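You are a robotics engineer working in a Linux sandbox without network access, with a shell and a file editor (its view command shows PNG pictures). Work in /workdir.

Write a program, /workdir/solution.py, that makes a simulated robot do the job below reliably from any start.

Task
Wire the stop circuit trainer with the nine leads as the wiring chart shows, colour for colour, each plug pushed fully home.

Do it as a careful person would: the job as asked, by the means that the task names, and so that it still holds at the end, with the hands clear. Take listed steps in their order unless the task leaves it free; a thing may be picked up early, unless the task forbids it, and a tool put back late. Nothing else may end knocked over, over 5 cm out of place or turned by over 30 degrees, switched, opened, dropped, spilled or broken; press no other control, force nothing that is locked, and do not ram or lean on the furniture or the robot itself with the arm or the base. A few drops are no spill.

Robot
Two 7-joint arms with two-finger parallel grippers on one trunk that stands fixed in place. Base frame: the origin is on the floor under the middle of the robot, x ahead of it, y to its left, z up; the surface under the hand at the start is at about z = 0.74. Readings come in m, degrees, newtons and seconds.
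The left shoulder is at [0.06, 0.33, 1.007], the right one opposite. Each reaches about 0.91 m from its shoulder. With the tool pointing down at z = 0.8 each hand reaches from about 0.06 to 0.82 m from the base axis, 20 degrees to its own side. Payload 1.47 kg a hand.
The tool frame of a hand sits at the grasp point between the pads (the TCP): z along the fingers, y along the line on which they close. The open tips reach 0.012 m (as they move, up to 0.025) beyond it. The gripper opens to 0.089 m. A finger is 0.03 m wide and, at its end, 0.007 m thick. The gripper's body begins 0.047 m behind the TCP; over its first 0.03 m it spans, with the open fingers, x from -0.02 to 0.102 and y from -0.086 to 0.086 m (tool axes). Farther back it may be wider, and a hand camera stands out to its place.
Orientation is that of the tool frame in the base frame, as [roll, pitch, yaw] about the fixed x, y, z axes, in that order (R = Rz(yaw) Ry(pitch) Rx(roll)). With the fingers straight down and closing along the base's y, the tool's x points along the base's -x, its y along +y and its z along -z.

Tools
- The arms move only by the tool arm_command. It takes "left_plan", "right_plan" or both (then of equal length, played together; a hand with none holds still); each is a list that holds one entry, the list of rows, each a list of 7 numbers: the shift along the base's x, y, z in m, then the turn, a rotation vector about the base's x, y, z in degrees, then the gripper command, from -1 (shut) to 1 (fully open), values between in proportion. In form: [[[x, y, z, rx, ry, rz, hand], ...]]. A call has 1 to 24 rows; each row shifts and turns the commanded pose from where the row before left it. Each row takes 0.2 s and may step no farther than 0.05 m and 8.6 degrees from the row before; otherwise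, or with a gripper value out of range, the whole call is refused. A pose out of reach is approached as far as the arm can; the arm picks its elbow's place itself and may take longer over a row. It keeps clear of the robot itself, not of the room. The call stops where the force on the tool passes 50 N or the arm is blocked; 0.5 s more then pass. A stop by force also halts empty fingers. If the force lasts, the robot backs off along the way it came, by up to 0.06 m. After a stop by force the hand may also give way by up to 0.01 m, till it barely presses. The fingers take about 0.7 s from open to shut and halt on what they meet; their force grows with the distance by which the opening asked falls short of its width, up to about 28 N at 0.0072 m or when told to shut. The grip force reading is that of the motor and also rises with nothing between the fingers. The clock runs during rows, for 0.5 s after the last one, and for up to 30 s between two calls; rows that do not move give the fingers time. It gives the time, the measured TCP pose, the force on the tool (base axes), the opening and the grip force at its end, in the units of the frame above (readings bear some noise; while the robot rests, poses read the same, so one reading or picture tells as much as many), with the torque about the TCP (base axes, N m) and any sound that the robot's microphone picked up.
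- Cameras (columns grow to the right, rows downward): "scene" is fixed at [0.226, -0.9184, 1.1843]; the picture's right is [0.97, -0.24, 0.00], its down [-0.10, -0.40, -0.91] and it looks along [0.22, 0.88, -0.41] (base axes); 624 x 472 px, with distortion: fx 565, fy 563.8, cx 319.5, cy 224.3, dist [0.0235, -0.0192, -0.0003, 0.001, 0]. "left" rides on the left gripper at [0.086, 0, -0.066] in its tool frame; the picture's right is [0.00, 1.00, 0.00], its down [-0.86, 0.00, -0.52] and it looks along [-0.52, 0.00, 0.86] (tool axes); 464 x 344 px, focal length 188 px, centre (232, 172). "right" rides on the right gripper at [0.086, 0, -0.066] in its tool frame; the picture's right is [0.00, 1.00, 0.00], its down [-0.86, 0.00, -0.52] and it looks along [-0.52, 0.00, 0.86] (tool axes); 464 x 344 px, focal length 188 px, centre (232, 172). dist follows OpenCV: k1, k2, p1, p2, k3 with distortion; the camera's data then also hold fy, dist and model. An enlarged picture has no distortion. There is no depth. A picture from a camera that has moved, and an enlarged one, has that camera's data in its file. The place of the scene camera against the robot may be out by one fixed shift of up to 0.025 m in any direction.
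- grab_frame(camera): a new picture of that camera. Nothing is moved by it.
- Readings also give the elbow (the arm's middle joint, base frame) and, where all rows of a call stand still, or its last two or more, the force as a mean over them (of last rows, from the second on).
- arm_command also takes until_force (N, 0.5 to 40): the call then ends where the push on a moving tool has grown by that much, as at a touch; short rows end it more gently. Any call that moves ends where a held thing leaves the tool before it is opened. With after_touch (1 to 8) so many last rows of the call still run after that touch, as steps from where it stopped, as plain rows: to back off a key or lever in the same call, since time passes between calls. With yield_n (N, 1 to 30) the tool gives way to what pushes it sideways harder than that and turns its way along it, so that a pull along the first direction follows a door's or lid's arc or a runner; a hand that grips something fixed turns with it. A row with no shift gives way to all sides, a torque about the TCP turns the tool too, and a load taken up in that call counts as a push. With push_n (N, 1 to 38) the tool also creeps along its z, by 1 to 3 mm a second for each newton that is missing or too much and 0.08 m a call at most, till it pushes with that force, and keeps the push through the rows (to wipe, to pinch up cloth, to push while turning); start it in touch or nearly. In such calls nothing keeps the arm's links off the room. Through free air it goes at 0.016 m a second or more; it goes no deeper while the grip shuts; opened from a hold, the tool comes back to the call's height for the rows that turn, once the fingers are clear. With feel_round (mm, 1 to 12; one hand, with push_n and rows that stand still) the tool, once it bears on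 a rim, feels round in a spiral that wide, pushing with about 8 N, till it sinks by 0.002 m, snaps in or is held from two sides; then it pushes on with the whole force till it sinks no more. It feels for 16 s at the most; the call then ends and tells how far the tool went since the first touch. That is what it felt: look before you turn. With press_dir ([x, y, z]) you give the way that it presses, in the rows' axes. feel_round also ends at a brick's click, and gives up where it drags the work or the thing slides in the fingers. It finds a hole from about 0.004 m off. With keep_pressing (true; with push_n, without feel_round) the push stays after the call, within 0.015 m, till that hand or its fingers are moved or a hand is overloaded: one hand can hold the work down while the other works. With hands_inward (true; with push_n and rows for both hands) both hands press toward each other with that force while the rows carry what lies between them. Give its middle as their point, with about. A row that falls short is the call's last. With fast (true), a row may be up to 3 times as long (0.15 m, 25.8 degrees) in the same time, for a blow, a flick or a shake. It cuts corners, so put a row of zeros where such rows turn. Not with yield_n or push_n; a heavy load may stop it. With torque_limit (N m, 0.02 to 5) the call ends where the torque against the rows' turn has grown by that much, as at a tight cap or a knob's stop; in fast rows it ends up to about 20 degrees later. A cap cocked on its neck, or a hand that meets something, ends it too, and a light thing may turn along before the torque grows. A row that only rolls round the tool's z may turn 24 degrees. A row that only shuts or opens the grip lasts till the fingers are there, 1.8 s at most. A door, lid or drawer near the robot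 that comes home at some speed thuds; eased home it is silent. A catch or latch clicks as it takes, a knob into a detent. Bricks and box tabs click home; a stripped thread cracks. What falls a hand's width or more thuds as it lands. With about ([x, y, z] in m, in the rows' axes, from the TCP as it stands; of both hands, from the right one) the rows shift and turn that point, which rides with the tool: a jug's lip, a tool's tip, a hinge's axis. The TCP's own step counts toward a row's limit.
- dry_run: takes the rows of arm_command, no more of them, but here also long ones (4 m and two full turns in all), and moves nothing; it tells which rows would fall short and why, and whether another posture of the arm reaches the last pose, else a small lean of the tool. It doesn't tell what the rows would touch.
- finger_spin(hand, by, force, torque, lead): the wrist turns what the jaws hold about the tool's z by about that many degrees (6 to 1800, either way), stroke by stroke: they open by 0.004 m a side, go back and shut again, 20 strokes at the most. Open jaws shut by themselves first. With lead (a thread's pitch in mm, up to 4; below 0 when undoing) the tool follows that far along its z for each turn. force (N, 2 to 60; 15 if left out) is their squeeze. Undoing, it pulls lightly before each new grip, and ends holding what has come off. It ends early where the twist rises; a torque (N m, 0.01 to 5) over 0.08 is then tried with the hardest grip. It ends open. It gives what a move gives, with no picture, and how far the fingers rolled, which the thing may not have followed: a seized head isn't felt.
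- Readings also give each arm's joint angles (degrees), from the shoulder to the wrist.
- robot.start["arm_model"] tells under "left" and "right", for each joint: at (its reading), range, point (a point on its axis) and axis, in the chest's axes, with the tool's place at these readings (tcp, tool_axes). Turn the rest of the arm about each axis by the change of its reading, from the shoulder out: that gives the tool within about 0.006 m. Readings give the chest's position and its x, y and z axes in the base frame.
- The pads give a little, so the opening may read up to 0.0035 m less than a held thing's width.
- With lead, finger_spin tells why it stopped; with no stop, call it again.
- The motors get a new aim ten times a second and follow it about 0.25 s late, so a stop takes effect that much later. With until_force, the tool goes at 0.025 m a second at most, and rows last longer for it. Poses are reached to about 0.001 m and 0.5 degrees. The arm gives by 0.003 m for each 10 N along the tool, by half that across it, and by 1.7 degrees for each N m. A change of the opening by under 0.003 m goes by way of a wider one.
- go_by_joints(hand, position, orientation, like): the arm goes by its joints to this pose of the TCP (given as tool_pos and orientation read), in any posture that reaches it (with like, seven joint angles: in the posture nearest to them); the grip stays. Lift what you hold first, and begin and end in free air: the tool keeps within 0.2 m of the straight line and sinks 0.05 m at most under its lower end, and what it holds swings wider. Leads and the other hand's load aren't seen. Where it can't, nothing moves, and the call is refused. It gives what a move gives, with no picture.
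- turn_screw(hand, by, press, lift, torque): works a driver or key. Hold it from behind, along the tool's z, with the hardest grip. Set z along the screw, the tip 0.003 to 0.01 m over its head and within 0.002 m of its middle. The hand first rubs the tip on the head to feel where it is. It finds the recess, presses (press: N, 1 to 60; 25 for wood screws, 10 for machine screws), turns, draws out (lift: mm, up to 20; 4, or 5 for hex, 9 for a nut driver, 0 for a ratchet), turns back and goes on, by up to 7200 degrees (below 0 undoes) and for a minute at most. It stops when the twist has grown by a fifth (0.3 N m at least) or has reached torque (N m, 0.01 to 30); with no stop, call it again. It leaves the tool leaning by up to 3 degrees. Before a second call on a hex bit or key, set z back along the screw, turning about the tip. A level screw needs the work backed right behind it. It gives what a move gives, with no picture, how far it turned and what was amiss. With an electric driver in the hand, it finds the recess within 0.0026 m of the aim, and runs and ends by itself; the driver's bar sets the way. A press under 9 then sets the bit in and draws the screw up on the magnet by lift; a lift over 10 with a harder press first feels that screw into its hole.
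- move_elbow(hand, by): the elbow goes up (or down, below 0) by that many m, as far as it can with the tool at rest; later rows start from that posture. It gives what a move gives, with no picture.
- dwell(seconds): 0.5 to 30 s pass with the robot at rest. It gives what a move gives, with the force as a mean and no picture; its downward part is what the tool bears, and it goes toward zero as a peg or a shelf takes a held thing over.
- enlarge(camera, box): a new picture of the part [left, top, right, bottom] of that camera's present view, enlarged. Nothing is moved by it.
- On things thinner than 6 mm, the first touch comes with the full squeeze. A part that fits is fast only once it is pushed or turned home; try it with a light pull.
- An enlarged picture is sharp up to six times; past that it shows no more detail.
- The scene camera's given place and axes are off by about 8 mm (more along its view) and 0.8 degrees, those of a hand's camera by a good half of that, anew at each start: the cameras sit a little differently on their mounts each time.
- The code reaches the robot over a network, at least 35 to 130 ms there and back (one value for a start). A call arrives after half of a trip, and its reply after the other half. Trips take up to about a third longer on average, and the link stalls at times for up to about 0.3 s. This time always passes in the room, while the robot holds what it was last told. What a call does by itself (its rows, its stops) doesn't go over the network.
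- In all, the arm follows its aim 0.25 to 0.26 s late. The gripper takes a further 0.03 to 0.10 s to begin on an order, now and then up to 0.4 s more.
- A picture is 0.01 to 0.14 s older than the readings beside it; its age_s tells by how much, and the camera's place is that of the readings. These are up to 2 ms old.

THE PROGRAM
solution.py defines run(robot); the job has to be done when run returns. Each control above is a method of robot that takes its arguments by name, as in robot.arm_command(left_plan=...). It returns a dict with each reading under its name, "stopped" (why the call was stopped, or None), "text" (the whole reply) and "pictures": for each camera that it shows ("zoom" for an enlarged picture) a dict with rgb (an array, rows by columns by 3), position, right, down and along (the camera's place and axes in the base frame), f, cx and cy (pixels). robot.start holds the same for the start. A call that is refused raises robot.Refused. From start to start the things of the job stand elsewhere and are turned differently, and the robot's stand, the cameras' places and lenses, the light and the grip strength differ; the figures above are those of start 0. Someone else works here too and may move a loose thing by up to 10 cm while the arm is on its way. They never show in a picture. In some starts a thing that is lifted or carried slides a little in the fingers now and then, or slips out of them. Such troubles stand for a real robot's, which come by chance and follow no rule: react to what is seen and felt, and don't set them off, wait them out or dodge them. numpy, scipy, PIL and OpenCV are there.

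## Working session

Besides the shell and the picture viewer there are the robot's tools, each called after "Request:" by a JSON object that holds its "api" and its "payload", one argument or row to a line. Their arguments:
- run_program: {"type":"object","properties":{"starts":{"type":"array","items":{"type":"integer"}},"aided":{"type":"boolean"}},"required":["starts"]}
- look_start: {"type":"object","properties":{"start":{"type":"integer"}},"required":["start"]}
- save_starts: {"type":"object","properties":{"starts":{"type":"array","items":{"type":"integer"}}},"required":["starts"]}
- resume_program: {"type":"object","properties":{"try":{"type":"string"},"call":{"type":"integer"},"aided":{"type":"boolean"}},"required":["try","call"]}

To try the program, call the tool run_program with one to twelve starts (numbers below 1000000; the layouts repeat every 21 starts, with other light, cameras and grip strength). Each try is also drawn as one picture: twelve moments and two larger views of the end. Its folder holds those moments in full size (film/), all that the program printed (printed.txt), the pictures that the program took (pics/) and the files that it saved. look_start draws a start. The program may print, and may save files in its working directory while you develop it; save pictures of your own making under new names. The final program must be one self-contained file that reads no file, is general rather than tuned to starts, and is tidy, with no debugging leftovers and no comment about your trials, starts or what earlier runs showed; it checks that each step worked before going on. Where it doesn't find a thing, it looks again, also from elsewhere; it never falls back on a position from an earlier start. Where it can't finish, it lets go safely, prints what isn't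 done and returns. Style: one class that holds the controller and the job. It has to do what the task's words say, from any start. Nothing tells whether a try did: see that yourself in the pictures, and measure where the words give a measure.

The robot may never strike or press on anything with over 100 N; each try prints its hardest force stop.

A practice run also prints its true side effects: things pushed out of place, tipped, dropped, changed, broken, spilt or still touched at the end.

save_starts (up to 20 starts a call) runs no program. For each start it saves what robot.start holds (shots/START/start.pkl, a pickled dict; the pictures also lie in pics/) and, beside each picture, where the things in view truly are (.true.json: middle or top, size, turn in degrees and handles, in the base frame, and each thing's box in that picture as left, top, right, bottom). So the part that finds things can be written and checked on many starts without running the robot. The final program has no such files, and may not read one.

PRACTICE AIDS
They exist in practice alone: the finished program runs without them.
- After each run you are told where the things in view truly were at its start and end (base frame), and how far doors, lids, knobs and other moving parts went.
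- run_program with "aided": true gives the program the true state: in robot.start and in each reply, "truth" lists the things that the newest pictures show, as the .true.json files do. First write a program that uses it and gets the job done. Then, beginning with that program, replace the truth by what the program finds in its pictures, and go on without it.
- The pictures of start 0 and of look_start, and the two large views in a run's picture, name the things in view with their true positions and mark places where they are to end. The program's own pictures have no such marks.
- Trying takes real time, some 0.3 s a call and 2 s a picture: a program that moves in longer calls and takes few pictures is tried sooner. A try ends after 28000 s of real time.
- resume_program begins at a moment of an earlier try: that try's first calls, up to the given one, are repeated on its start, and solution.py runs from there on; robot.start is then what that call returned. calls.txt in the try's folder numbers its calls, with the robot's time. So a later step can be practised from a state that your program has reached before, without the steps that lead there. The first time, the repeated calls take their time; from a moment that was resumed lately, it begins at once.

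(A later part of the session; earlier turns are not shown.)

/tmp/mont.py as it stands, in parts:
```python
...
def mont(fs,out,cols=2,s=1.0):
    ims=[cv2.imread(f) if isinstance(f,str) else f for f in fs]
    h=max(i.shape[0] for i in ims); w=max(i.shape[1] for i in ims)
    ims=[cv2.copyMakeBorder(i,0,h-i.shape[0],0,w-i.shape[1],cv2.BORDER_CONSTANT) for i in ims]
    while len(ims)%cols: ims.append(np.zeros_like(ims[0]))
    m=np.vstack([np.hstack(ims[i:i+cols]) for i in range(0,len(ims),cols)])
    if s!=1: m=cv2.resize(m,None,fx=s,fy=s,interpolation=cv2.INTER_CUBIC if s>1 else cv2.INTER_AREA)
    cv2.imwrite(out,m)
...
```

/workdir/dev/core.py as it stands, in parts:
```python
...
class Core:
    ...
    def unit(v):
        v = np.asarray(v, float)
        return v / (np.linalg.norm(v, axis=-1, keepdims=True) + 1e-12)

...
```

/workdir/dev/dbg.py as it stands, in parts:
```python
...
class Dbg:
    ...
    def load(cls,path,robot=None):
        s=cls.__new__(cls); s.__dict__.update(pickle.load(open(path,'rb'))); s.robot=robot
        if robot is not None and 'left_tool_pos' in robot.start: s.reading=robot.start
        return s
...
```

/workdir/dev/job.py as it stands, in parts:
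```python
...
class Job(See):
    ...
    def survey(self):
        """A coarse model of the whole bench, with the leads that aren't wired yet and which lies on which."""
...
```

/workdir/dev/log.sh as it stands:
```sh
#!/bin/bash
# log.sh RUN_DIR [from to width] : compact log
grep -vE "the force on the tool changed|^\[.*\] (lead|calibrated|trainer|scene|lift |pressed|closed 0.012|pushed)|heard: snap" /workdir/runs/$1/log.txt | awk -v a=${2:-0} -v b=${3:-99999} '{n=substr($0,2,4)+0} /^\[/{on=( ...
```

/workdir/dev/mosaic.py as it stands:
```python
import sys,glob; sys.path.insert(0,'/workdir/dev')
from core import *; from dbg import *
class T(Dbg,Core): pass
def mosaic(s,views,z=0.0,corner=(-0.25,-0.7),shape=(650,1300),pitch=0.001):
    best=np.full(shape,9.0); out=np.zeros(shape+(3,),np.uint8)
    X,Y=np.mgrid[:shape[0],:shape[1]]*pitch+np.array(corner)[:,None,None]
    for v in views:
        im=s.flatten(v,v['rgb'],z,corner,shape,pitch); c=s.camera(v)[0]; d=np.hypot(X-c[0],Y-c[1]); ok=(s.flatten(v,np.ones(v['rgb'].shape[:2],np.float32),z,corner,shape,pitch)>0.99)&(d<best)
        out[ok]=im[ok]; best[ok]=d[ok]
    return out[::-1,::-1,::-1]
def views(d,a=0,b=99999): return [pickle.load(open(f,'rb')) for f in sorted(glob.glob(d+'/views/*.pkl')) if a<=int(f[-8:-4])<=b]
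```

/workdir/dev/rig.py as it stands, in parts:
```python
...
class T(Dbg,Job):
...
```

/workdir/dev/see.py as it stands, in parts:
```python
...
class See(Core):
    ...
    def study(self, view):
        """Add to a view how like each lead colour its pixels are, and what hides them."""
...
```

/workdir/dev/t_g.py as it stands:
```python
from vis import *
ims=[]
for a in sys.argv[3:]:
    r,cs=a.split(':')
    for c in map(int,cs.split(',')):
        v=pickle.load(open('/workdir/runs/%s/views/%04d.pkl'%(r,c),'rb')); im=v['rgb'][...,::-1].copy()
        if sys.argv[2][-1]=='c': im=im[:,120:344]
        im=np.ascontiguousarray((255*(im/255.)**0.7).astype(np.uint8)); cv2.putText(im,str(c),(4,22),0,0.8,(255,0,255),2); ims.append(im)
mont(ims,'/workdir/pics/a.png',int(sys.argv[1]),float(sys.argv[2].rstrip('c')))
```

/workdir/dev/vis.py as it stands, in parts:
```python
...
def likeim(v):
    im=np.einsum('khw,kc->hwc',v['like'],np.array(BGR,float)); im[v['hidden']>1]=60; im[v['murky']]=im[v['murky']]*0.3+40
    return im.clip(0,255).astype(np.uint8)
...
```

View /workdir/pics/a.png

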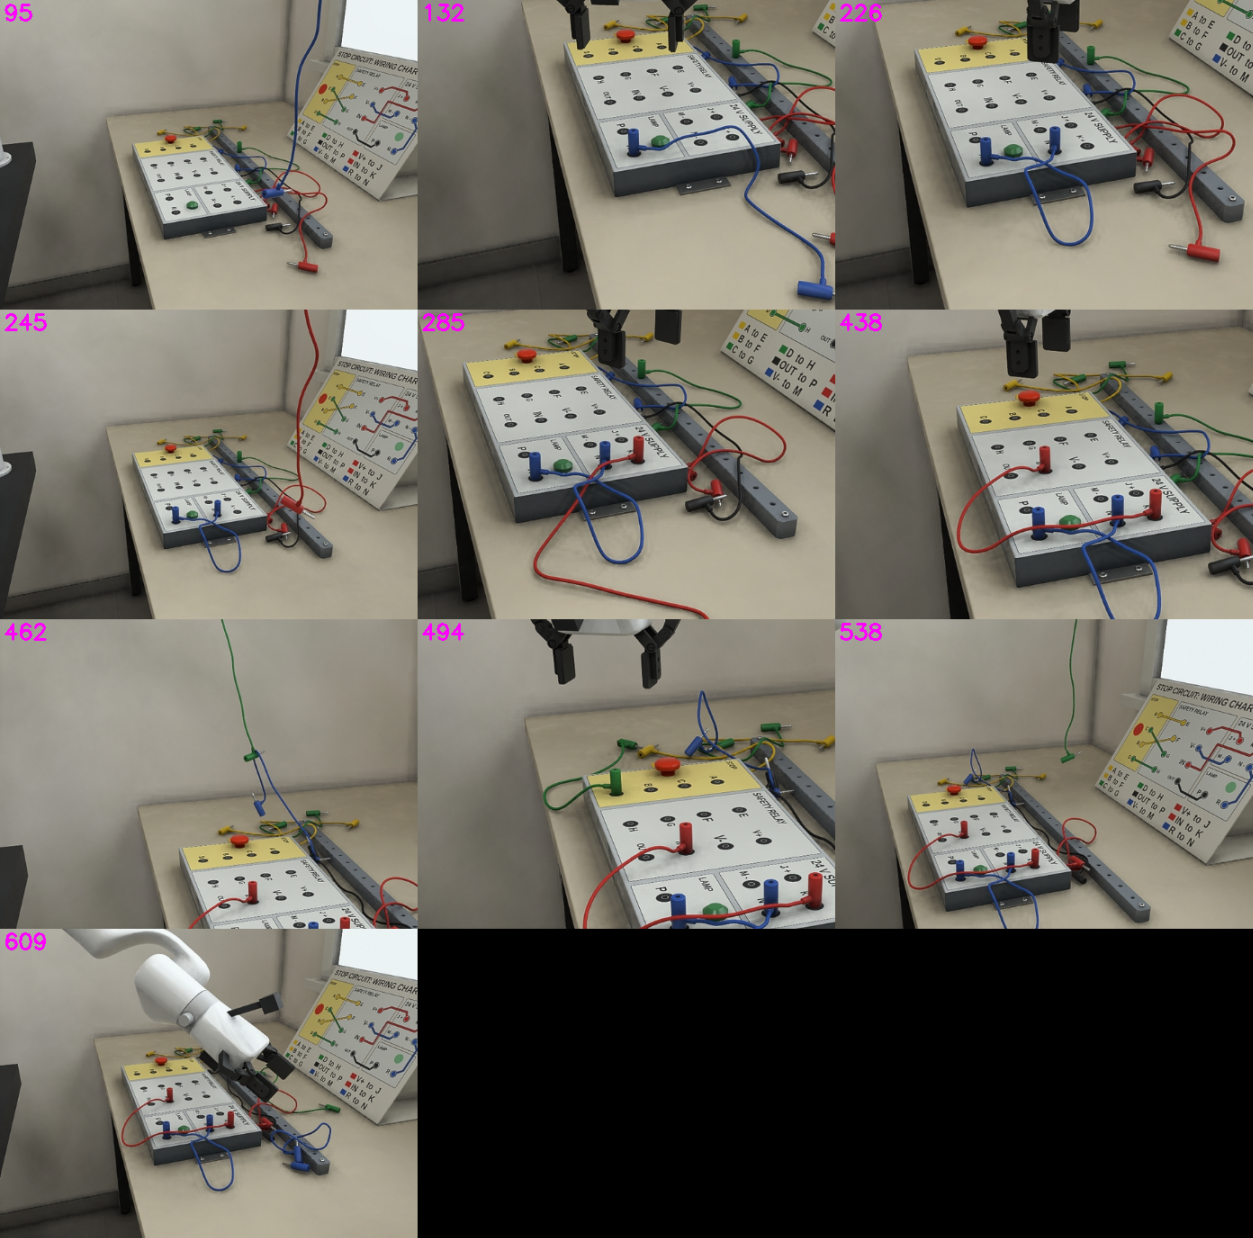

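```bash
cd /workdir; rm -f pics/a.png; ls runs/028_start106/scenes; grep -E "^\[ *52[0-9].*(leads|scene)" runs/028_start106/log.txt | cut -c1-600; cd dev; python - <<'E'
from vis import *
d='/workdir/runs/028_start106'
V=[v for v in views(d,495,527)]
sc=cv2.imread(d+'/scenes/0527.png')
print([(v['call'],v['hand']) for v in V])
a=np.hstack([v['rgb'][...,::-1] for v in V[:3]])
out=np.zeros((344+sc.shape[0],a.shape[1],3),np.uint8); out[:344]=a; out[344:,:sc.shape[1]]=sc
cv2.imwrite('/workdir/pics/a.png',out)
E
```

```text
0071.png
0084.png
0163.png
0179.png
0234.png
0316.png
0331.png
0376.png
0388.png
0450.png
0527.png
0580.png
0590.png
[ 527  911.5   161] leads y2/13/28/b3.3 y2/17/23/b2.0 g1/66/9/b0.0 g2/12/28/b3.6 b2/21/21/b1.0 k1/50/25/b0.0
[ 527  911.5   161] scene [496, 506, 520] (-43,308,7 q74 m60) (-35,240,6 q80 m65) (-12,178,11 q49 m35) (212,263,5 q61 m104) (-63,348,6 q77 m56) (69,303,6 q83 m55) (159,360,5 q86 m78) (65,98,7 q52 m140) (19,277,18 q63 m135) (73,-233,5 q89 m59)
[(496, 'left'), (499, 'left'), (502, 'left'), (504, 'left'), (506, 'left'), (509, 'left'), (511, 'left'), (513, 'left'), (520, 'right'), (523, 'right'), (525, 'right'), (527, 'right')]
```

View /workdir/pics/a.png

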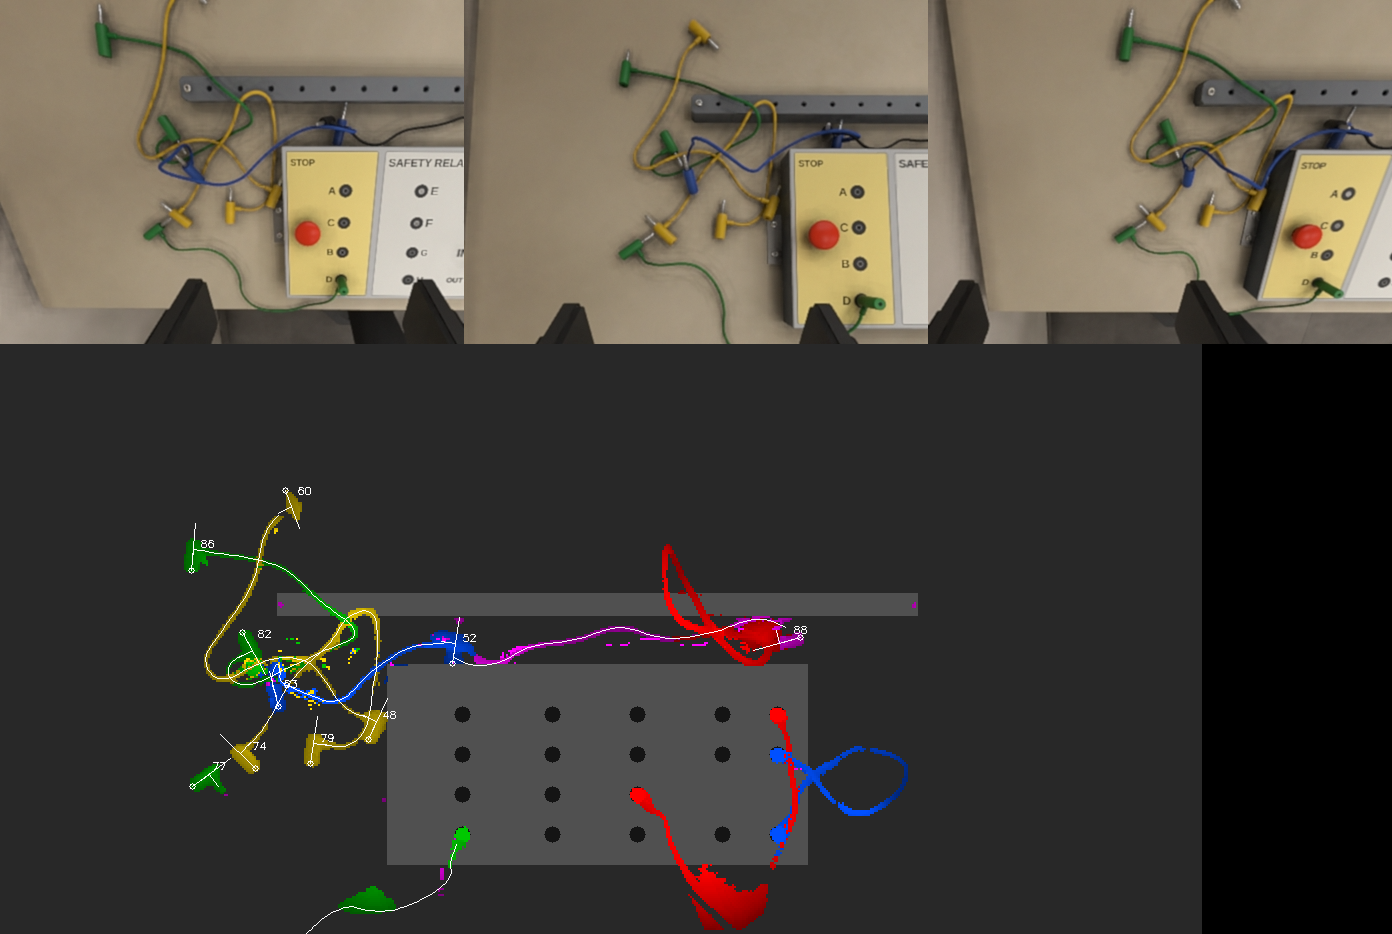

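```bash
cd /workdir/dev; rm -f ../pics/a.png; cat > t_t.py <<'E'
# t_t.py RUN step_call c1,c2.. : rgb and like images
from rig import *
from vis import likeim,mont
import glob
d='/workdir/runs/'+sys.argv[1]; calls=list(map(int,sys.argv[2].split(',')))
st=[f for f in sorted(glob.glob(d+'/step*.pkl')) if int(f[-8:-4])<calls[0]][-1]; s=T.load(st); ims=[]
print(s.balance)
for c in calls:
    v=s.study(pickle.load(open(d+'/views/%04d.pkl'%c,'rb'))); ims+=[v['rgb'][...,::-1],likeim(v)]
mont(ims,'/workdir/pics/a.png',2,float(sys.argv[3]) if len(sys.argv)>3 else 1.4)
E
python t_t.py 028_start106 496,499
```

```text
{'left': array([0.9869, 1.    , 1.0057], dtype=float32), 'right': array([1.0217, 1.    , 0.9864], dtype=float32)}
```

View /workdir/pics/a.png

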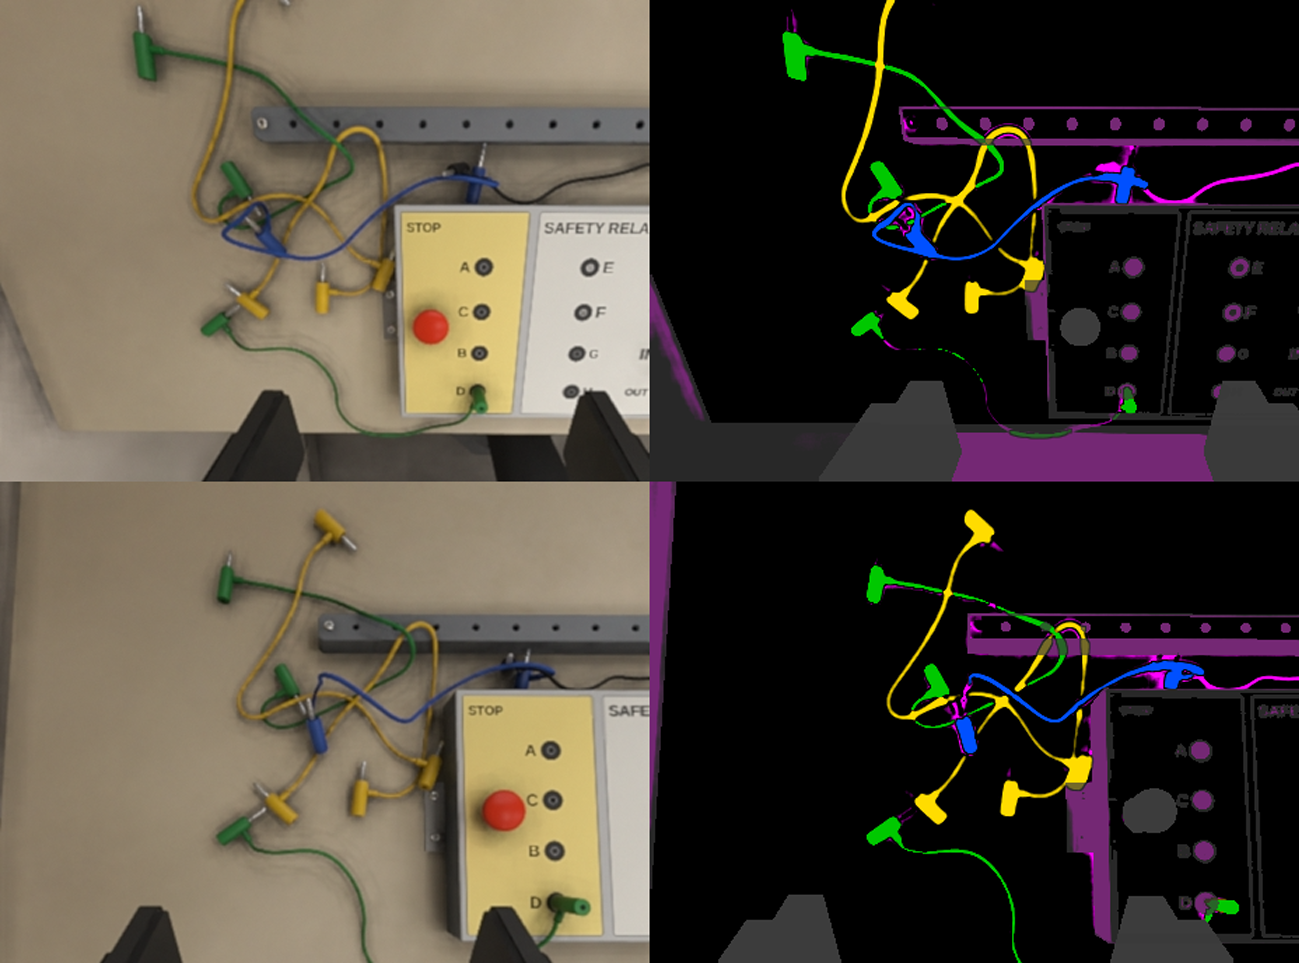

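```bash
cd /workdir; cat > dev/lg.sh <<'E'
#!/bin/bash
# lg.sh RUN [from to width] : log without the routine lines
/workdir/dev/log.sh $1 ${2:-0} ${3:-99999} ${4:-150} | grep -vE "^[0-9]+ (hold .* \.[67][0-9]? \[|cover 0 |touch |entered \[[^ ]+ [^ ]+ -\.00[4-9]|descended|pivoted True|proud [^ ]+ -\.00[01]|roundabout|station [0-9])|^ *\[-?[0-9]"
E
chmod +x dev/lg.sh; dev/lg.sh 028_start108 0 9999 130; dev/lg.sh 028_start109 230 9999 130
```

```text
47 ===== 0 [] stalls 0 pops 0
83 choices <black plug P right [111 -62 34] c4.3+4.0> <black cable27 P right [137 -61 32] c1.4+17.6>
96 refined None
106 refined <black cable37 P right [146 -61 29] c1.2+0.0>
113 closed .0025
117 lay out True [-.07 -.47 . ] [.16 -.45 . ] .0025
125 RESULT cable P True
125 ===== 0 [] stalls 1 pops 0
159 choices <black plug P right [202 -449 5] c5.6+3.0> <black plug P right [-75 -466 6] c4.2+4.6> <black cable58 P right [156 -462
171 refined <black plug P right [201 -450 5] c0.1+0.0>
184 spot [-.04 -.45 . ] True .0119
196 approach (([-.08, -.31, .29, -214.4, 9. , . ]), (0.8), (0.8))
218 proud P .0005
221 RESULT plug P True
221 ===== 1 ['P'] stalls 0 pops 0
264 jump refused it found no way there; nothing moved [[-32. -21. -1. 154. 10. 37. -42.]
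266 jump refused it found no way there; nothing moved [[-57. -32. 26. 162. 44. 41. -66.]
268 jump refused it found no way there; nothing moved [[-21. -12. -. 114. -. 78. -22.]
270 jump refused it found no way there; nothing moved [[-56. -26. 22. 142. 33. 64. -63.]
276 refined <black plug OUT right [-36 -380 5] c0.0+0.0>
284 closed .0119
286 spot [-.06 -.47 . ] True .0119
296 approach (([-.2 , -.13, .37, -248.8, 9. , . ]), (0.3), (0.3))
311 entered [.0002 -. -.0012] [.2999 -.2001 -.5 ]
324 proud OUT -.0022
327 RESULT second OUT True
327 ===== 2 ['P', 'OUT'] stalls 0 pops 0
327 choices <green plug D left [110 74 38] c0.9+24.0> <yellow plug B left [38 221 5] c1.2+24.4> <green plug D left [110 6 39] c0.7
339 refined <green plug D left [110 72 39] c17.1+0.0>
348 refined <yellow plug B left [38 221 6] c0.2+0.0>
360 spot [-.07 .36 . ] True .0121
371 approach (([-.07, .23, .29, 49.9, 9. , . ]), (3.8), (3.8))
399 RESULT plug B True
399 ===== 3 ['OUT', 'B'] stalls 0 pops 0
430 partner [-.1014 .1017 .0445] 0 doubt 48 margin 27 [] True
430 RESEAT B <yellow plug B right [-80 90 50] c0.0+0.0>
439 cmd right 6 {'until_force': 25} [-.0797 .0906 .1078 60.1813 -.1 .2 ] w .0123 F [-.5 .6 -.2] ['heard: pop']
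443 spot [-.04 .25 . ] True .0123
444 approach (([-.06, .17, .28, 15.0, -.1 , . ]), (6.5), (6.5))
467 proud B -.0022
470 RESULT second F False
470 ===== 3 ['OUT', 'B'] stalls 1 pops 0
505 partner [-.3365 .2819 -.0619] 0 doubt 58 margin 17 [] True
505 RESEAT B <yellow plug B left [-80 90 50] c0.0+0.0>
513 cmd left 6 {'until_force': 25} [-.079 .0905 .1073 -165.0 -. -.1 ] w .0123 F [-.3 . -.1] ['heard: pop']
517 spot [-.04 .38 . ] True .0123
519 approach (([-.06, .24, .28, 240.11, .1 , . ]), (7.0), (7.0))
531 entered [. .0001 -.0015] [-.2 .1001 .1 ]
535 entered [-.0008 -.0017 -.0002] [.0001 .2 .5 ]
557 RESULT second F False
557 ===== 3 ['OUT', 'B'] stalls 2 pops 0
591 partner [-.3082 .354 -.0137] 0 doubt 73 margin 2 [] True
591 RESEAT B <yellow plug B right [-80 90 50] c0.0+0.0>
600 cmd right 6 {'until_force': 25} [-.0795 .0898 .1072 59.6 .1 . ] w .0123 F [-.7 -.1 .5] ['heard: pop']
604 spot [.2 -.04 . ] True .0123
607 approach (([.06, .03, .28, -180.19, .1 , . ]), (1.3), (1.1))
630 proud B -.0021
633 RESULT second F False
234 RESULT second IN True
234 ===== 2 ['K', 'IN'] stalls 0 pops 0
234 choices <red cable57 J right [77 -196 23] c3.1+13.9>
244 refined <red cable57 J right [77 -196 23] c1.7+0.0>
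252 closed .0022
256 lay out True [.21 -.32 . ] [.14 -.55 . ] .0022
264 RESULT cable J True
264 ===== 2 ['K', 'IN'] stalls 1 pops 0
296 choices <black plug P left [96 222 37] c2.5+24.9> <yellow cable58 B left [35 295 4] c3.1+31.5> <yellow plug B left [126 367 6]
306 refined <black plug P left [97 221 38] c1.9+0.0>
314 closed .0119
319 spot [.18 -.1 . ] True .0119
322 approach (([.03, -.13, .28, 180. , 5.0, . ]), (3.3), (2.7))
347 proud P .0020
350 RESULT plug P True
350 ===== 3 ['IN', 'P'] stalls 2 pops 0
387 RESEAT P <black plug P right [-120 -170 52] c5.1+0.0>
399 spot [.18 -.24 . ] True .0121
400 approach (([.03, -.21, .28, -15.1, -. , . ]), (4.6), (4.6))
407 cover 9 [0, 0, 0, 351, 0] 403
407 sweep [-.006 . . ] [.03 . . ]
420 cover 28 [0, 0, 0, 386, 0] 416
420 sweep [.011 . . ] [-.037 . . ]
435 cover 32 [0, 0, 0, 389, 0] 431
435 sweep [-.006 . . ] [.044 . . ]
448 cover 7 [0, 0, 0, 401, 0] 444
448 sweep [-.006 . . ] [.051 . . ]
463 cover 4 [0, 0, 0, 395, 0] 459
482 ===== 3 ['IN', 'P'] stalls 0 pops 0
528 refined <black plug OUT left [199 -214 6] c1.3+0.0>
540 spot [.17 -.06 . ] True .0121
553 approach (([-.2 , . , .31, 53.0, 9. , . ]), (2.2), (2.0))
579 RESULT second OUT True
```

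```bash
cd /workdir/dev; rm -f ../pics/a.png; python t_g.py 3 0.9 028_start108:399,428,470,557,633 028_start109:234,350,403,416,431,459,579
```

```text
Traceback (most recent call last):
  File "/workdir/dev/t_g.py", line 6, in <module>
    v=pickle.load(open('/workdir/runs/%s/views/%04d.pkl'%(r,c),'rb')); im=v['rgb'][...,::-1].copy()
                  ~~~~^^^^^^^^^^^^^^^^^^^^^^^^^^^^^^^^^^^^^^^^^^^^^^
FileNotFoundError: [Errno 2] No such file or directory: '/workdir/runs/028_start108/views/0428.pkl'
```

View /workdir/pics/a.png

```text
The path /workdir/pics/a.png does not exist. Please provide a valid path.
```

```bash
cd /workdir/dev; rm -f ../pics/a.png; sed -i "s|        v=pickle.load(open('/workdir/runs/%s/views/%04d.pkl'%(r,c),'rb'));|        c=max(k for k in range(c-15,c+1) if os.path.exists('/workdir/runs/%s/views/%04d.pkl'%(r,k)))\n        v=pickle.load(open('/workdir/runs/%s/views/%04d.pkl'%(r,c),'rb'));|" t_g.py; python t_g.py 3 0.9 028_start108:399,408,470,557,633 028_start109:234,350,403,416,431,459,579
```

```text
(no output)
```

View /workdir/pics/a.png

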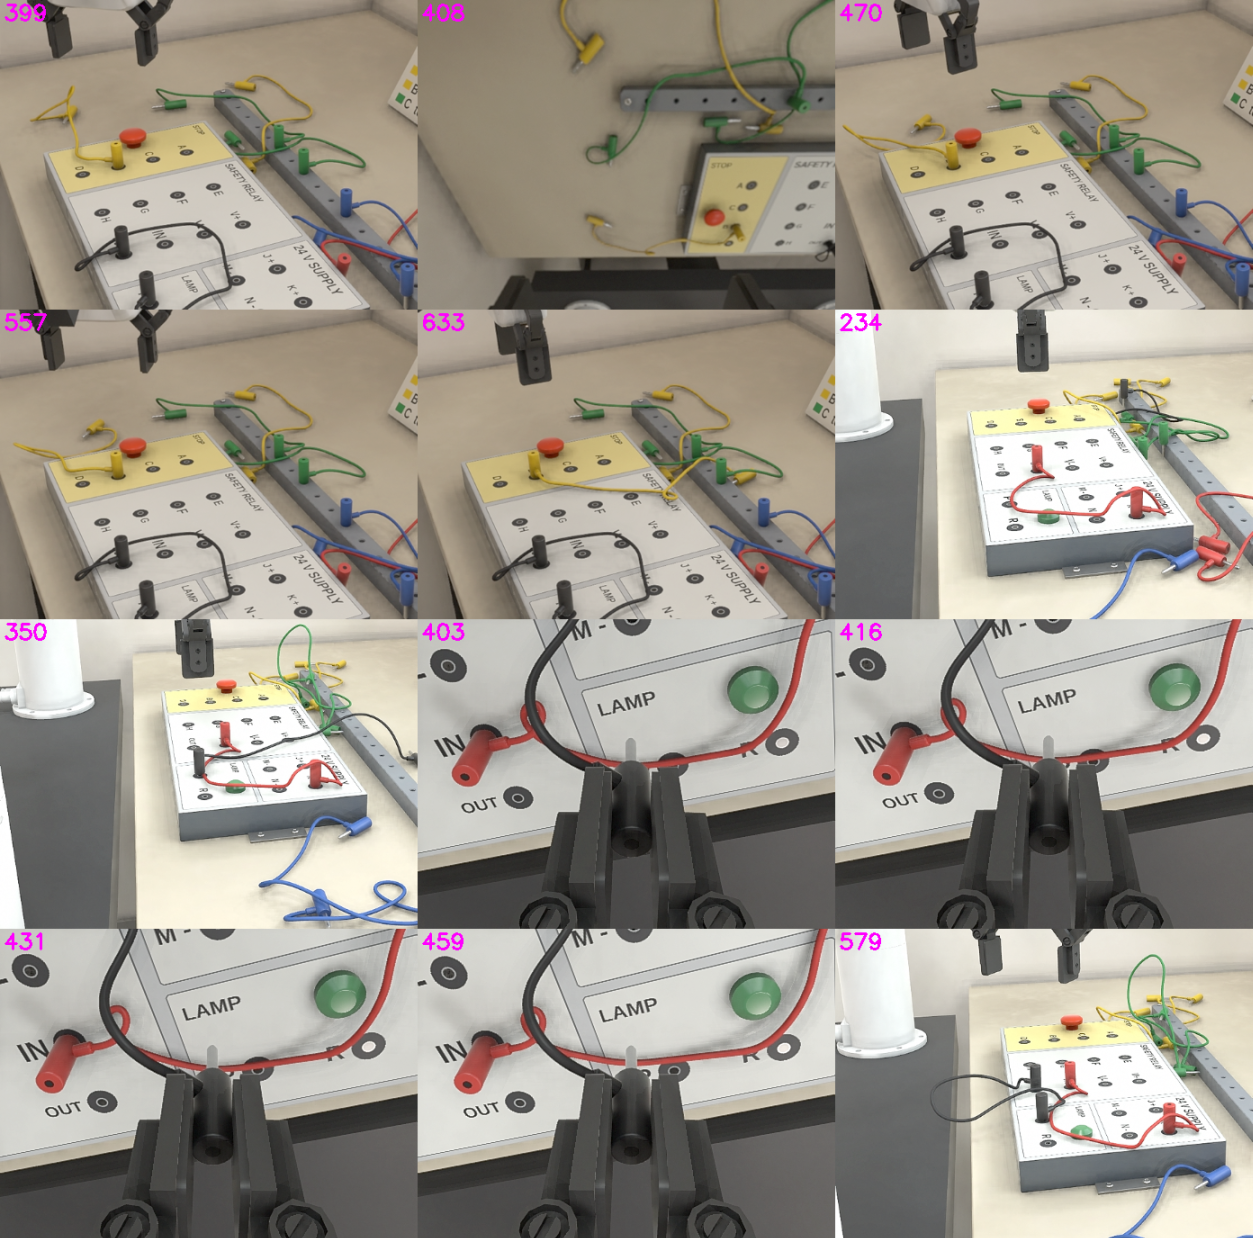

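```bash
cd /workdir; dev/lg.sh 028_start110 0 9999 150 | grep -v "jump refused"; echo; dev/lg.sh 028_start112 0 9999 130 | grep -v "jump refused"; dev/lg.sh 028_start107 393 9999 130 | grep -v "jump refused"
```

```text
41 ===== 0 [] stalls 0 pops 0
75 choices <green plug D left [173 -45 6] c2.7+7.3> <red plug K right [151 -379 6] c2.0+10.1> <black cable48 P right [164 28 17] c2.7+11.9> <yellow ca
84 refined <green plug D left [172 -45 6] c1.6+0.0>
93 spot [-.07 .25 . ] False .0122
93 put down .0122
99 RESULT plug D False
99 ===== 0 [] stalls 1 pops 0
132 choices <black cable117 P right [153 33 17] c6.4+9.8> <yellow plug B right [35 343 6] c17.1+4.2> <yellow cable138 B left [104 371 3] c10.5+11.2> <
142 refined <black cable117 P right [153 33 17] c5.8+0.0>
148 closed .0023
153 lay out True [-.07 -.46 . ] [.17 -.49 . ] .0023
163 RESULT cable P True
163 ===== 0 [] stalls 2 pops 0
197 choices <green plug D right [207 -18 6] c4.3+1.7> <yellow plug B right [35 343 6] c6.3+4.1> <black plug P right [50 -496 5] c1.5+9.2> <black plug 
211 refined <green plug D right [207 -18 6] c4.1+0.0>
223 spot [-.06 .25 . ] True .0123
233 approach (([-.09, .17, .29, 47.8, 9. , . ]), (1.0), (1.0))
246 entered [.0003 .0004 -.0018] [.1003 .8 .5 ]
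251 entered [.0012 .0023 -.0001] [-.6002 -.4998 .6 ]
267 RESULT plug D True
267 ===== 1 ['D'] stalls 0 pops 0
301 partner [-.0969 .2543 .0063] 1 doubt 2 margin 23 False True
309 refined <green plug H right [-97 255 7] c12.5+0.0>
309 RESEAT D <green plug D left [-120 90 50] c2.7+0.0>
319 cmd left 6 {'until_force': 25} [-.1203 .0898 .1077 -134.8 -.1 . ] w .0122 F [.1 .3 -.1] ['heard: pop']
323 cmd left 10 [-.03 .2471 .4575 -31.6 -.4 .3 ] w .0122 F [1.1 -.6 -.4] ['the left forearm leant on something, up to 67 N', 'stopped in row 8 (left h
323 spot [-.03 .25 . ] False .0122
323 put down .0122
324 cmd left 1 [-.0299 .2471 .4574 -31.6 -.4 .3 ] w .0302 F [.7 .1 . ] ['heard: thud']
331 proud D -1
333 RESULT second H False
333 ===== 0 [] stalls 1 pops 0
366 choices <green plug D left [-23 317 6] c5.9+3.9> <green cable117 D right [10 276 3] c6.3+10.9> <green plug D left [-40 221 6] c13.6+3.9> <yellow c
379 refined <green plug D left [-23 317 6] c1.6+0.0>
391 spot [-.07 .29 . ] True .0125
401 approach (([-.09, .19, .29, -276.4, 9. , . ]), (10.0), (3.4))
429 RESULT plug D True
429 ===== 1 ['D'] stalls 0 pops 0
461 partner [-.1119 .3207 .0058] 1 doubt 7 margin 25 False True
472 refined <green plug H right [-111 321 7] c15.5+0.0>
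472 RESEAT D <green plug D left [-120 90 50] c2.6+0.0>
481 cmd left 6 {'until_force': 25} [-.1198 .0899 .1068 -75.0 -.1 . ] w .0124 F [-.4 -.1 -.5] ['heard: pop']
485 cmd left 10 [-.0196 .2488 .4766 -30.2215 -.1 . ] w .0124 F [.2 .3 -.5] ['the left forearm leant on something, up to 14 N', 'stopped in row 6 (left
485 spot [-.02 .25 . ] False .0124
485 put down .0124
486 cmd left 1 [-.0193 .2498 .4775 -30.2215 -.1 . ] w .03 F [-.5 .3 .6] ['the left forearm leant on something, up to 13 N', 'heard: thud, thud']
493 proud D -1
495 RESULT second H False
495 ===== 0 [] stalls 1 pops 0
528 choices <green plug D right [-43 263 6] c1.2+21.2> <green plug D left [-31 347 5] c15.6+21.2> <red plug K right [151 -379 6] c1.7+35.2> <green cab
540 refined <green plug D right [-43 263 6] c1.2+0.0>
548 closed .0118
553 spot [-.07 .25 . ] True .0124
563 approach (([-.09, .17, .29, 39.7, 9. , . ]), (3.8), (3.4))
590 RESULT plug D True

44 ===== 0 [] stalls 0 pops 0
78 choices <green cable48 D left [10 200 36] c0.7+12.6>
89 refined <green cable48 D left [10 200 36] c0.7+0.0>
96 closed .0025
100 lay out True [.02 .36 . ] [-.08 .25 . ] .0025
108 RESULT cable D True
108 ===== 0 [] stalls 1 pops 0
141 choices <green plug D left [12 357 6] c1.8+2.4> <green plug D left [-125 278 8] c3.1+2.7> <green cable48 D left [0 316 34] c1.
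154 refined <green plug D left [13 357 6] c0.2+0.0>
166 spot [.01 .34 . ] True .0121
167 ODDJUMP left [[-4.0, -20.0, -8.0, 120.0, -4.0, 49.0, 3.0], [53.0, -2.0, -55.0, 110.0, -2.0, 72.0, 88.0], [41.0, -2.0, -44.0, 1
176 approach (([-.05, .22, .29, 6.0, 9. , . ]), (1.4), (1.4))
202 RESULT plug D True
202 ===== 1 ['D'] stalls 0 pops 0
235 partner [-.1605 .4281 .0012] 0 doubt 68 margin 7 [] True
235 RESEAT D <green plug D right [-120 90 50] c0.1+0.0>
243 cmd right 6 {'until_force': 25} [-.1195 .0915 .1062 45.5 .1 .1 ] w .0123 F [.2 -.3 -.3] ['heard: pop']
247 spot [.16 -.04 . ] True .0123
247 no swing 1.6 [.1601 -.0403 .4013 32.1 55.0 . ] [41. 21. -10. 90. 10. 15. -7.]
247 approach False
247 put down .0123
247 no swing 10.9892 [.1601 -.0403 .4013 32.1 55.0 . ] [41. 21. -10. 90. 10. 15. -7.]
248 cmd right 1 [.1624 -.0405 .4024 32.1 55.1 . ] w .0303 F [-.2 . 1.2] ['heard: thud']
254 proud D -1
256 RESULT second H False
256 ===== 0 [] stalls 1 pops 0
289 choices <green plug D left [162 -49 6] c2.7+0.7> <green cable38 D left [157 36 16] c0.9+7.7> <green plug D left [195 20 6] c18
298 refined <green plug D left [162 -49 7] c2.1+0.0>
311 spot [.01 .34 . ] True .0126
321 approach (([-.06, .21, .28, 235.9, 9. , . ]), (4.4), (3.4))
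347 RESULT plug D True
347 ===== 1 ['D'] stalls 0 pops 0
381 partner [-.0212 .2866 .0057] 1 doubt 3 margin 44 False True
397 refined <green plug H left [-21 286 6] c0.0+0.0>
406 spot [-.02 .35 . ] True .0123
417 approach (([-.2 , .05, .37, 251.1, 9. , . ]), (0.5), (0.5))
443 RESULT second H True
443 ===== 2 ['D', 'H'] stalls 0 pops 0
443 choices <black cable47 P left [98 -110 30] c1.7+32.8> <blue cable137 R right [115 -365 42] c5.4+29.3> <blue cable57 R left [24
451 refined <black cable47 P left [98 -110 30] c1.9+0.0>
458 closed .0023
462 lay out True [.16 -.04 . ] [.01 .26 . ] .0023
471 RESULT cable P True
471 ===== 2 ['D', 'H'] stalls 1 pops 0
504 choices <black plug P left [60 254 8] c0.5+1.9> <black cable47 P left [139 -11 40] c2.0+8.7> <blue cable57 R right [25 -249 45
517 refined <black plug P left [60 254 9] c0.0+0.0>
529 spot [.18 -.09 . ] True .0126
540 approach (([.03, -.13, .28, 168.3, 9. , . ]), (3.2), (3.0))
565 RESULT plug P True
393 RESULT second N True
393 ===== 4 ['R', 'N'] stalls 0 pops 0
393 choices <red cable77 K right [124 -274 36] c2.4+9.9> <blue cable138 M right [149 -136 24] c4.7+11.4>
403 refined <red cable107 K right [148 -291 38] c4.1+0.0>
410 closed .0023
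414 lay out True [-.03 -.53 . ] [.16 -.45 . ] .0023
424 RESULT cable K True
424 ===== 4 ['R', 'N'] stalls 1 pops 0
457 choices <red cable47 K right [150 -431 8] c1.6+9.9> <blue cable127 M left [113 -84 29] c5.0+11.4> <red plug K right [52 -504 6
470 refined <red cable47 K right [150 -431 7] c1.0+0.0>
478 closed .0029
482 lay out True [-.03 -.51 . ] [.15 -.52 . ] .0024
490 RESULT cable K True
490 ===== 4 ['R', 'N'] stalls 2 pops 0
524 choices <red plug K right [123 -502 6] c6.9+2.7> <red plug K right [-23 -543 6] c7.0+2.7> <red cable37 K right [131 -469 9] c2
537 refined <red plug K right [123 -502 6] c2.3+0.0>
551 spot [.13 -.5 . ] True .0124
561 approach (([.07, -.36, .29, -9.9, 9. , . ]), (0.0), (0.0))
588 RESULT plug K True
```

```bash
cd /workdir; dev/lg.sh 028_start111 0 9999 150 | grep -v "jump refused"; grep -h ODDJUMP runs/028*/log.txt | cut -c20-200 | sed 's/\.0//g'; grep -h -A1 "jump refused" runs/028*/log.txt | grep -E "^ \[" | sort | uniq -c
```

```text
19 ODDJUMP left [[48.0, -7.0, 2.0, 140.0, -11.0, 42.0, 58.0], [77.0, -.0, .0, 131.0, -13.0, 48.0, 86.0], [59.0, -.0, 18.0, 131.0, -13.0, 48.0, 86.0]]
48 ===== 0 [] stalls 0 pops 0
84 choices <green plug D left [73 318 6] c0.8+1.9> <blue plug R right [14 -308 5] c1.5+4.1> <green plug D left [-88 400 7] c4.7+2.8> <blue plug R righ
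100 refined <green plug D left [73 318 6] c0.7+0.0>
113 spot [.19 .13 . ] True .0116
119 cmd left 20 {'until_force': 14} [.0568 -.0149 .0772 .1034 50.8 -.1 ] w .0002 F [-.9 -.3 -.1] ['stopped in row 6 (left hand): the held thing left t
119 pivoted False [-.9 -.3001 -.1 ] .0002
121 put down .0002
124 RESULT plug D False
124 ===== 0 [] stalls 1 pops 0
160 choices <blue plug R right [-26 -351 6] c3.5+4.5> <red plug K right [161 -383 6] c4.9+5.7> <green plug D left [195 173 7] c9.1+1.6> <green cable77
172 refined <blue plug R right [-28 -352 6] c1.3+0.0>
180 closed .0119
185 spot [-.07 -.51 . ] True .0119
193 approach (([-.1 , -.37, .29, -116.5 , 9. , . ]), (2.3), (0.0))
218 RESULT plug R True
218 ===== 1 ['R'] stalls 0 pops 0
252 partner [-.0649 -.4231 .0048] 1 doubt 22 margin 22 False True
267 refined <blue plug N right [-64 -422 6] c3.5+0.0>
275 spot [.01 -.5 . ] True .0123
285 approach (([-.09, -.41, .31, -47.7, 9. , . ]), (2.6), (1.9))
298 entered [.0006 .0004 -.0016] [.1 -.3 -.4]
314 RESULT second N True
314 ===== 2 ['R', 'N'] stalls 0 pops 0
314 choices <red plug K right [52 -370 6] c0.8+2.9> <red plug K right [161 -383 6] c5.3+3.7> <green cable117 D left [168 166 50] c4.0+7.7> <red cable7
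329 refined <red plug K right [52 -370 6] c0.6+0.0>
342 spot [-.02 -.52 . ] True .0117
352 approach (([-.01, -.37, .29, -229.5, 9. , . ]), (0.0), (0.0))
381 RESULT plug K True
381 ===== 3 ['N', 'K'] stalls 0 pops 0
417 partner [-.0077 -.2347 .0437] 0 doubt 35 margin 21 [] True
417 RESEAT K <red plug K left [0 -225 50] c0.1+0.0>
427 cmd left 6 {'until_force': 25} [.0004 -.2251 .1068 -44.7 -.1 . ] w .0122 F [-1.2 -.3 .2] ['heard: pop']
431 spot [.22 -.06 . ] True .0122
432 approach (([.11, -.14, .28, 59.8, -.1 , . ]), (3.5), (3.5))
462 RESULT second IN False
462 ===== 3 ['N', 'K'] stalls 1 pops 0
499 choices <blue cable148 M right [163 -140 25] c5.5+31.0>
509 refined <blue cable138 M right [153 -141 24] c4.9+0.0>
516 closed .0023
520 lay out True [.02 -.47 . ] [.2 -.53 . ] .0023
521 ODDJUMP right [[2.0, -3.0, -23.0, 127.0, -2.0, 26.0, 2.0], [-21.0, 1.0, .0, 114.0, -.0, 65.0, -3.0], [2.0, 1.0, -23.0, 114.0, .0, 65.0, -3.0]]
530 RESULT cable M True
530 ===== 3 ['N', 'K'] stalls 2 pops 0
537 jump right True [.024 -.204 .248 .103 11.9 -.1 ] [22. -29. 1. 144. -5. 54. 26.] ['heard: thud']
564 partner [.1701 -.1256 .007 ] 1 doubt -6 margin 29 False True
578 refined <red plug IN right [170 -125 7] c0.7+0.0>
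589 spot [.05 -.53 . ] True .012
600 approach (([-.08, -.34, .34, -24.4, 9. , . ]), (5.6), (4.9))
630 RESULT second IN True
   ODDJUMP right [[6, 4, 8, 118, -7, 61, -12], [80, 0, -55, 118, 0, 62, 115], [50, 0, -26, 118, 0, 62, 114]]
   ODDJUMP left [[48, -7, 2, 140, -11, 42, 58], [77, -0, 0, 131, -13, 48, 86], [59, -0, 18, 131, -13, 48, 86]]
   ODDJUMP right [[2, -3, -23, 127, -2, 26, 2], [-21, 1, 0, 114, -0, 65, -3], [2, 1, -23, 114, 0, 65, -3]]
   ODDJUMP left [[-4, -20, -8, 120, -4, 49, 3], [53, -2, -55, 110, -2, 72, 88], [41, -2, -44, 110, -1, 72, 88]]
      3  [ -40.  -36.   55.  168.  129.   18. -104.]]
      4  [-40. -66.  55. 173.  69.  51. -42.]]
      3  [-46. -37.  55. 167.  93.  22. -73.]]
      3  [-53. -51.  55. 173.  93.  37. -76.]]
      3  [-55. -79.  55. 176.  74.  67. -57.]]
      4  [-76. -66.  55. 170.  76.  65. -76.]]
```

```bash
cd /workdir/dev
cat > t_u.py <<'E'
# twist of leads in stored surveys
from rig import *
from mosaic import views
import glob
def twist(s,l):
    a,b=l.plugs; P=np.vstack([a.rear+s.OUTLET*a.axis,l.path,b.rear+s.OUTLET*b.axis]); P=ndimage.gaussian_filter1d(P,1.5,axis=0,mode='nearest')
    t=np.vstack([a.outlet,s.unit(np.diff(P,axis=0))[1:-1],-b.outlet]); n=a.axis
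    for u,v in zip(t,t[1:]): n=n-(n@v)*(u+v)/(1+u@v)
    return np.degrees(np.arctan2(np.cross(n,b.axis)@t[-1],n@b.axis))
out=[]
for d in sorted(glob.glob('/workdir/runs/028_*')):
    st=sorted(glob.glob(d+'/step*.pkl')); s=T.load(st[0]); V=[v for v in views(d,s.ncalls+1,s.ncalls+42) if v['hand']!='scene'][:12]
    s.note=lambda *a:None; s.show=lambda *a:None
    def insp(h,c,sp):
        global V
        W,V=V,[]; return W
    s.inspect=insp; sc=s.survey()
    print(d[-3:],' '.join('%s%.0f'%('ygbrk'[l.colour],twist(s,l)) for l in sc.leads if len(l.plugs)==2 and l.doubt<20))
E
python t_u.py
```

```text
105 y49 b47 r106 r-54 k-81
106 y-140 y20 g-95 g15 b45 b132 r-53 r-95
107 y89 g136 g32 b-60 b-168 r15 r-20
108 y-78 y-132 g-67 b49 r-47 r-125
109 y86 y72 g-36 g-115 b-60 r-147
110 y111 y-128 g-21 b144 b113 r-115 r130
111 g-14 g110 r98 r-141
112 y-66 g119 b89 r-170 k-50
```

```bash
cd /workdir/dev; rm -f ../pics/a.png; python t_g.py 3 0.9 028_start105:140,238,294,391,455,550 028_start107:134,233,296,393 028_start111:314,630 028_start112:347,443 028_start108:327
```

```text
(no output)
```

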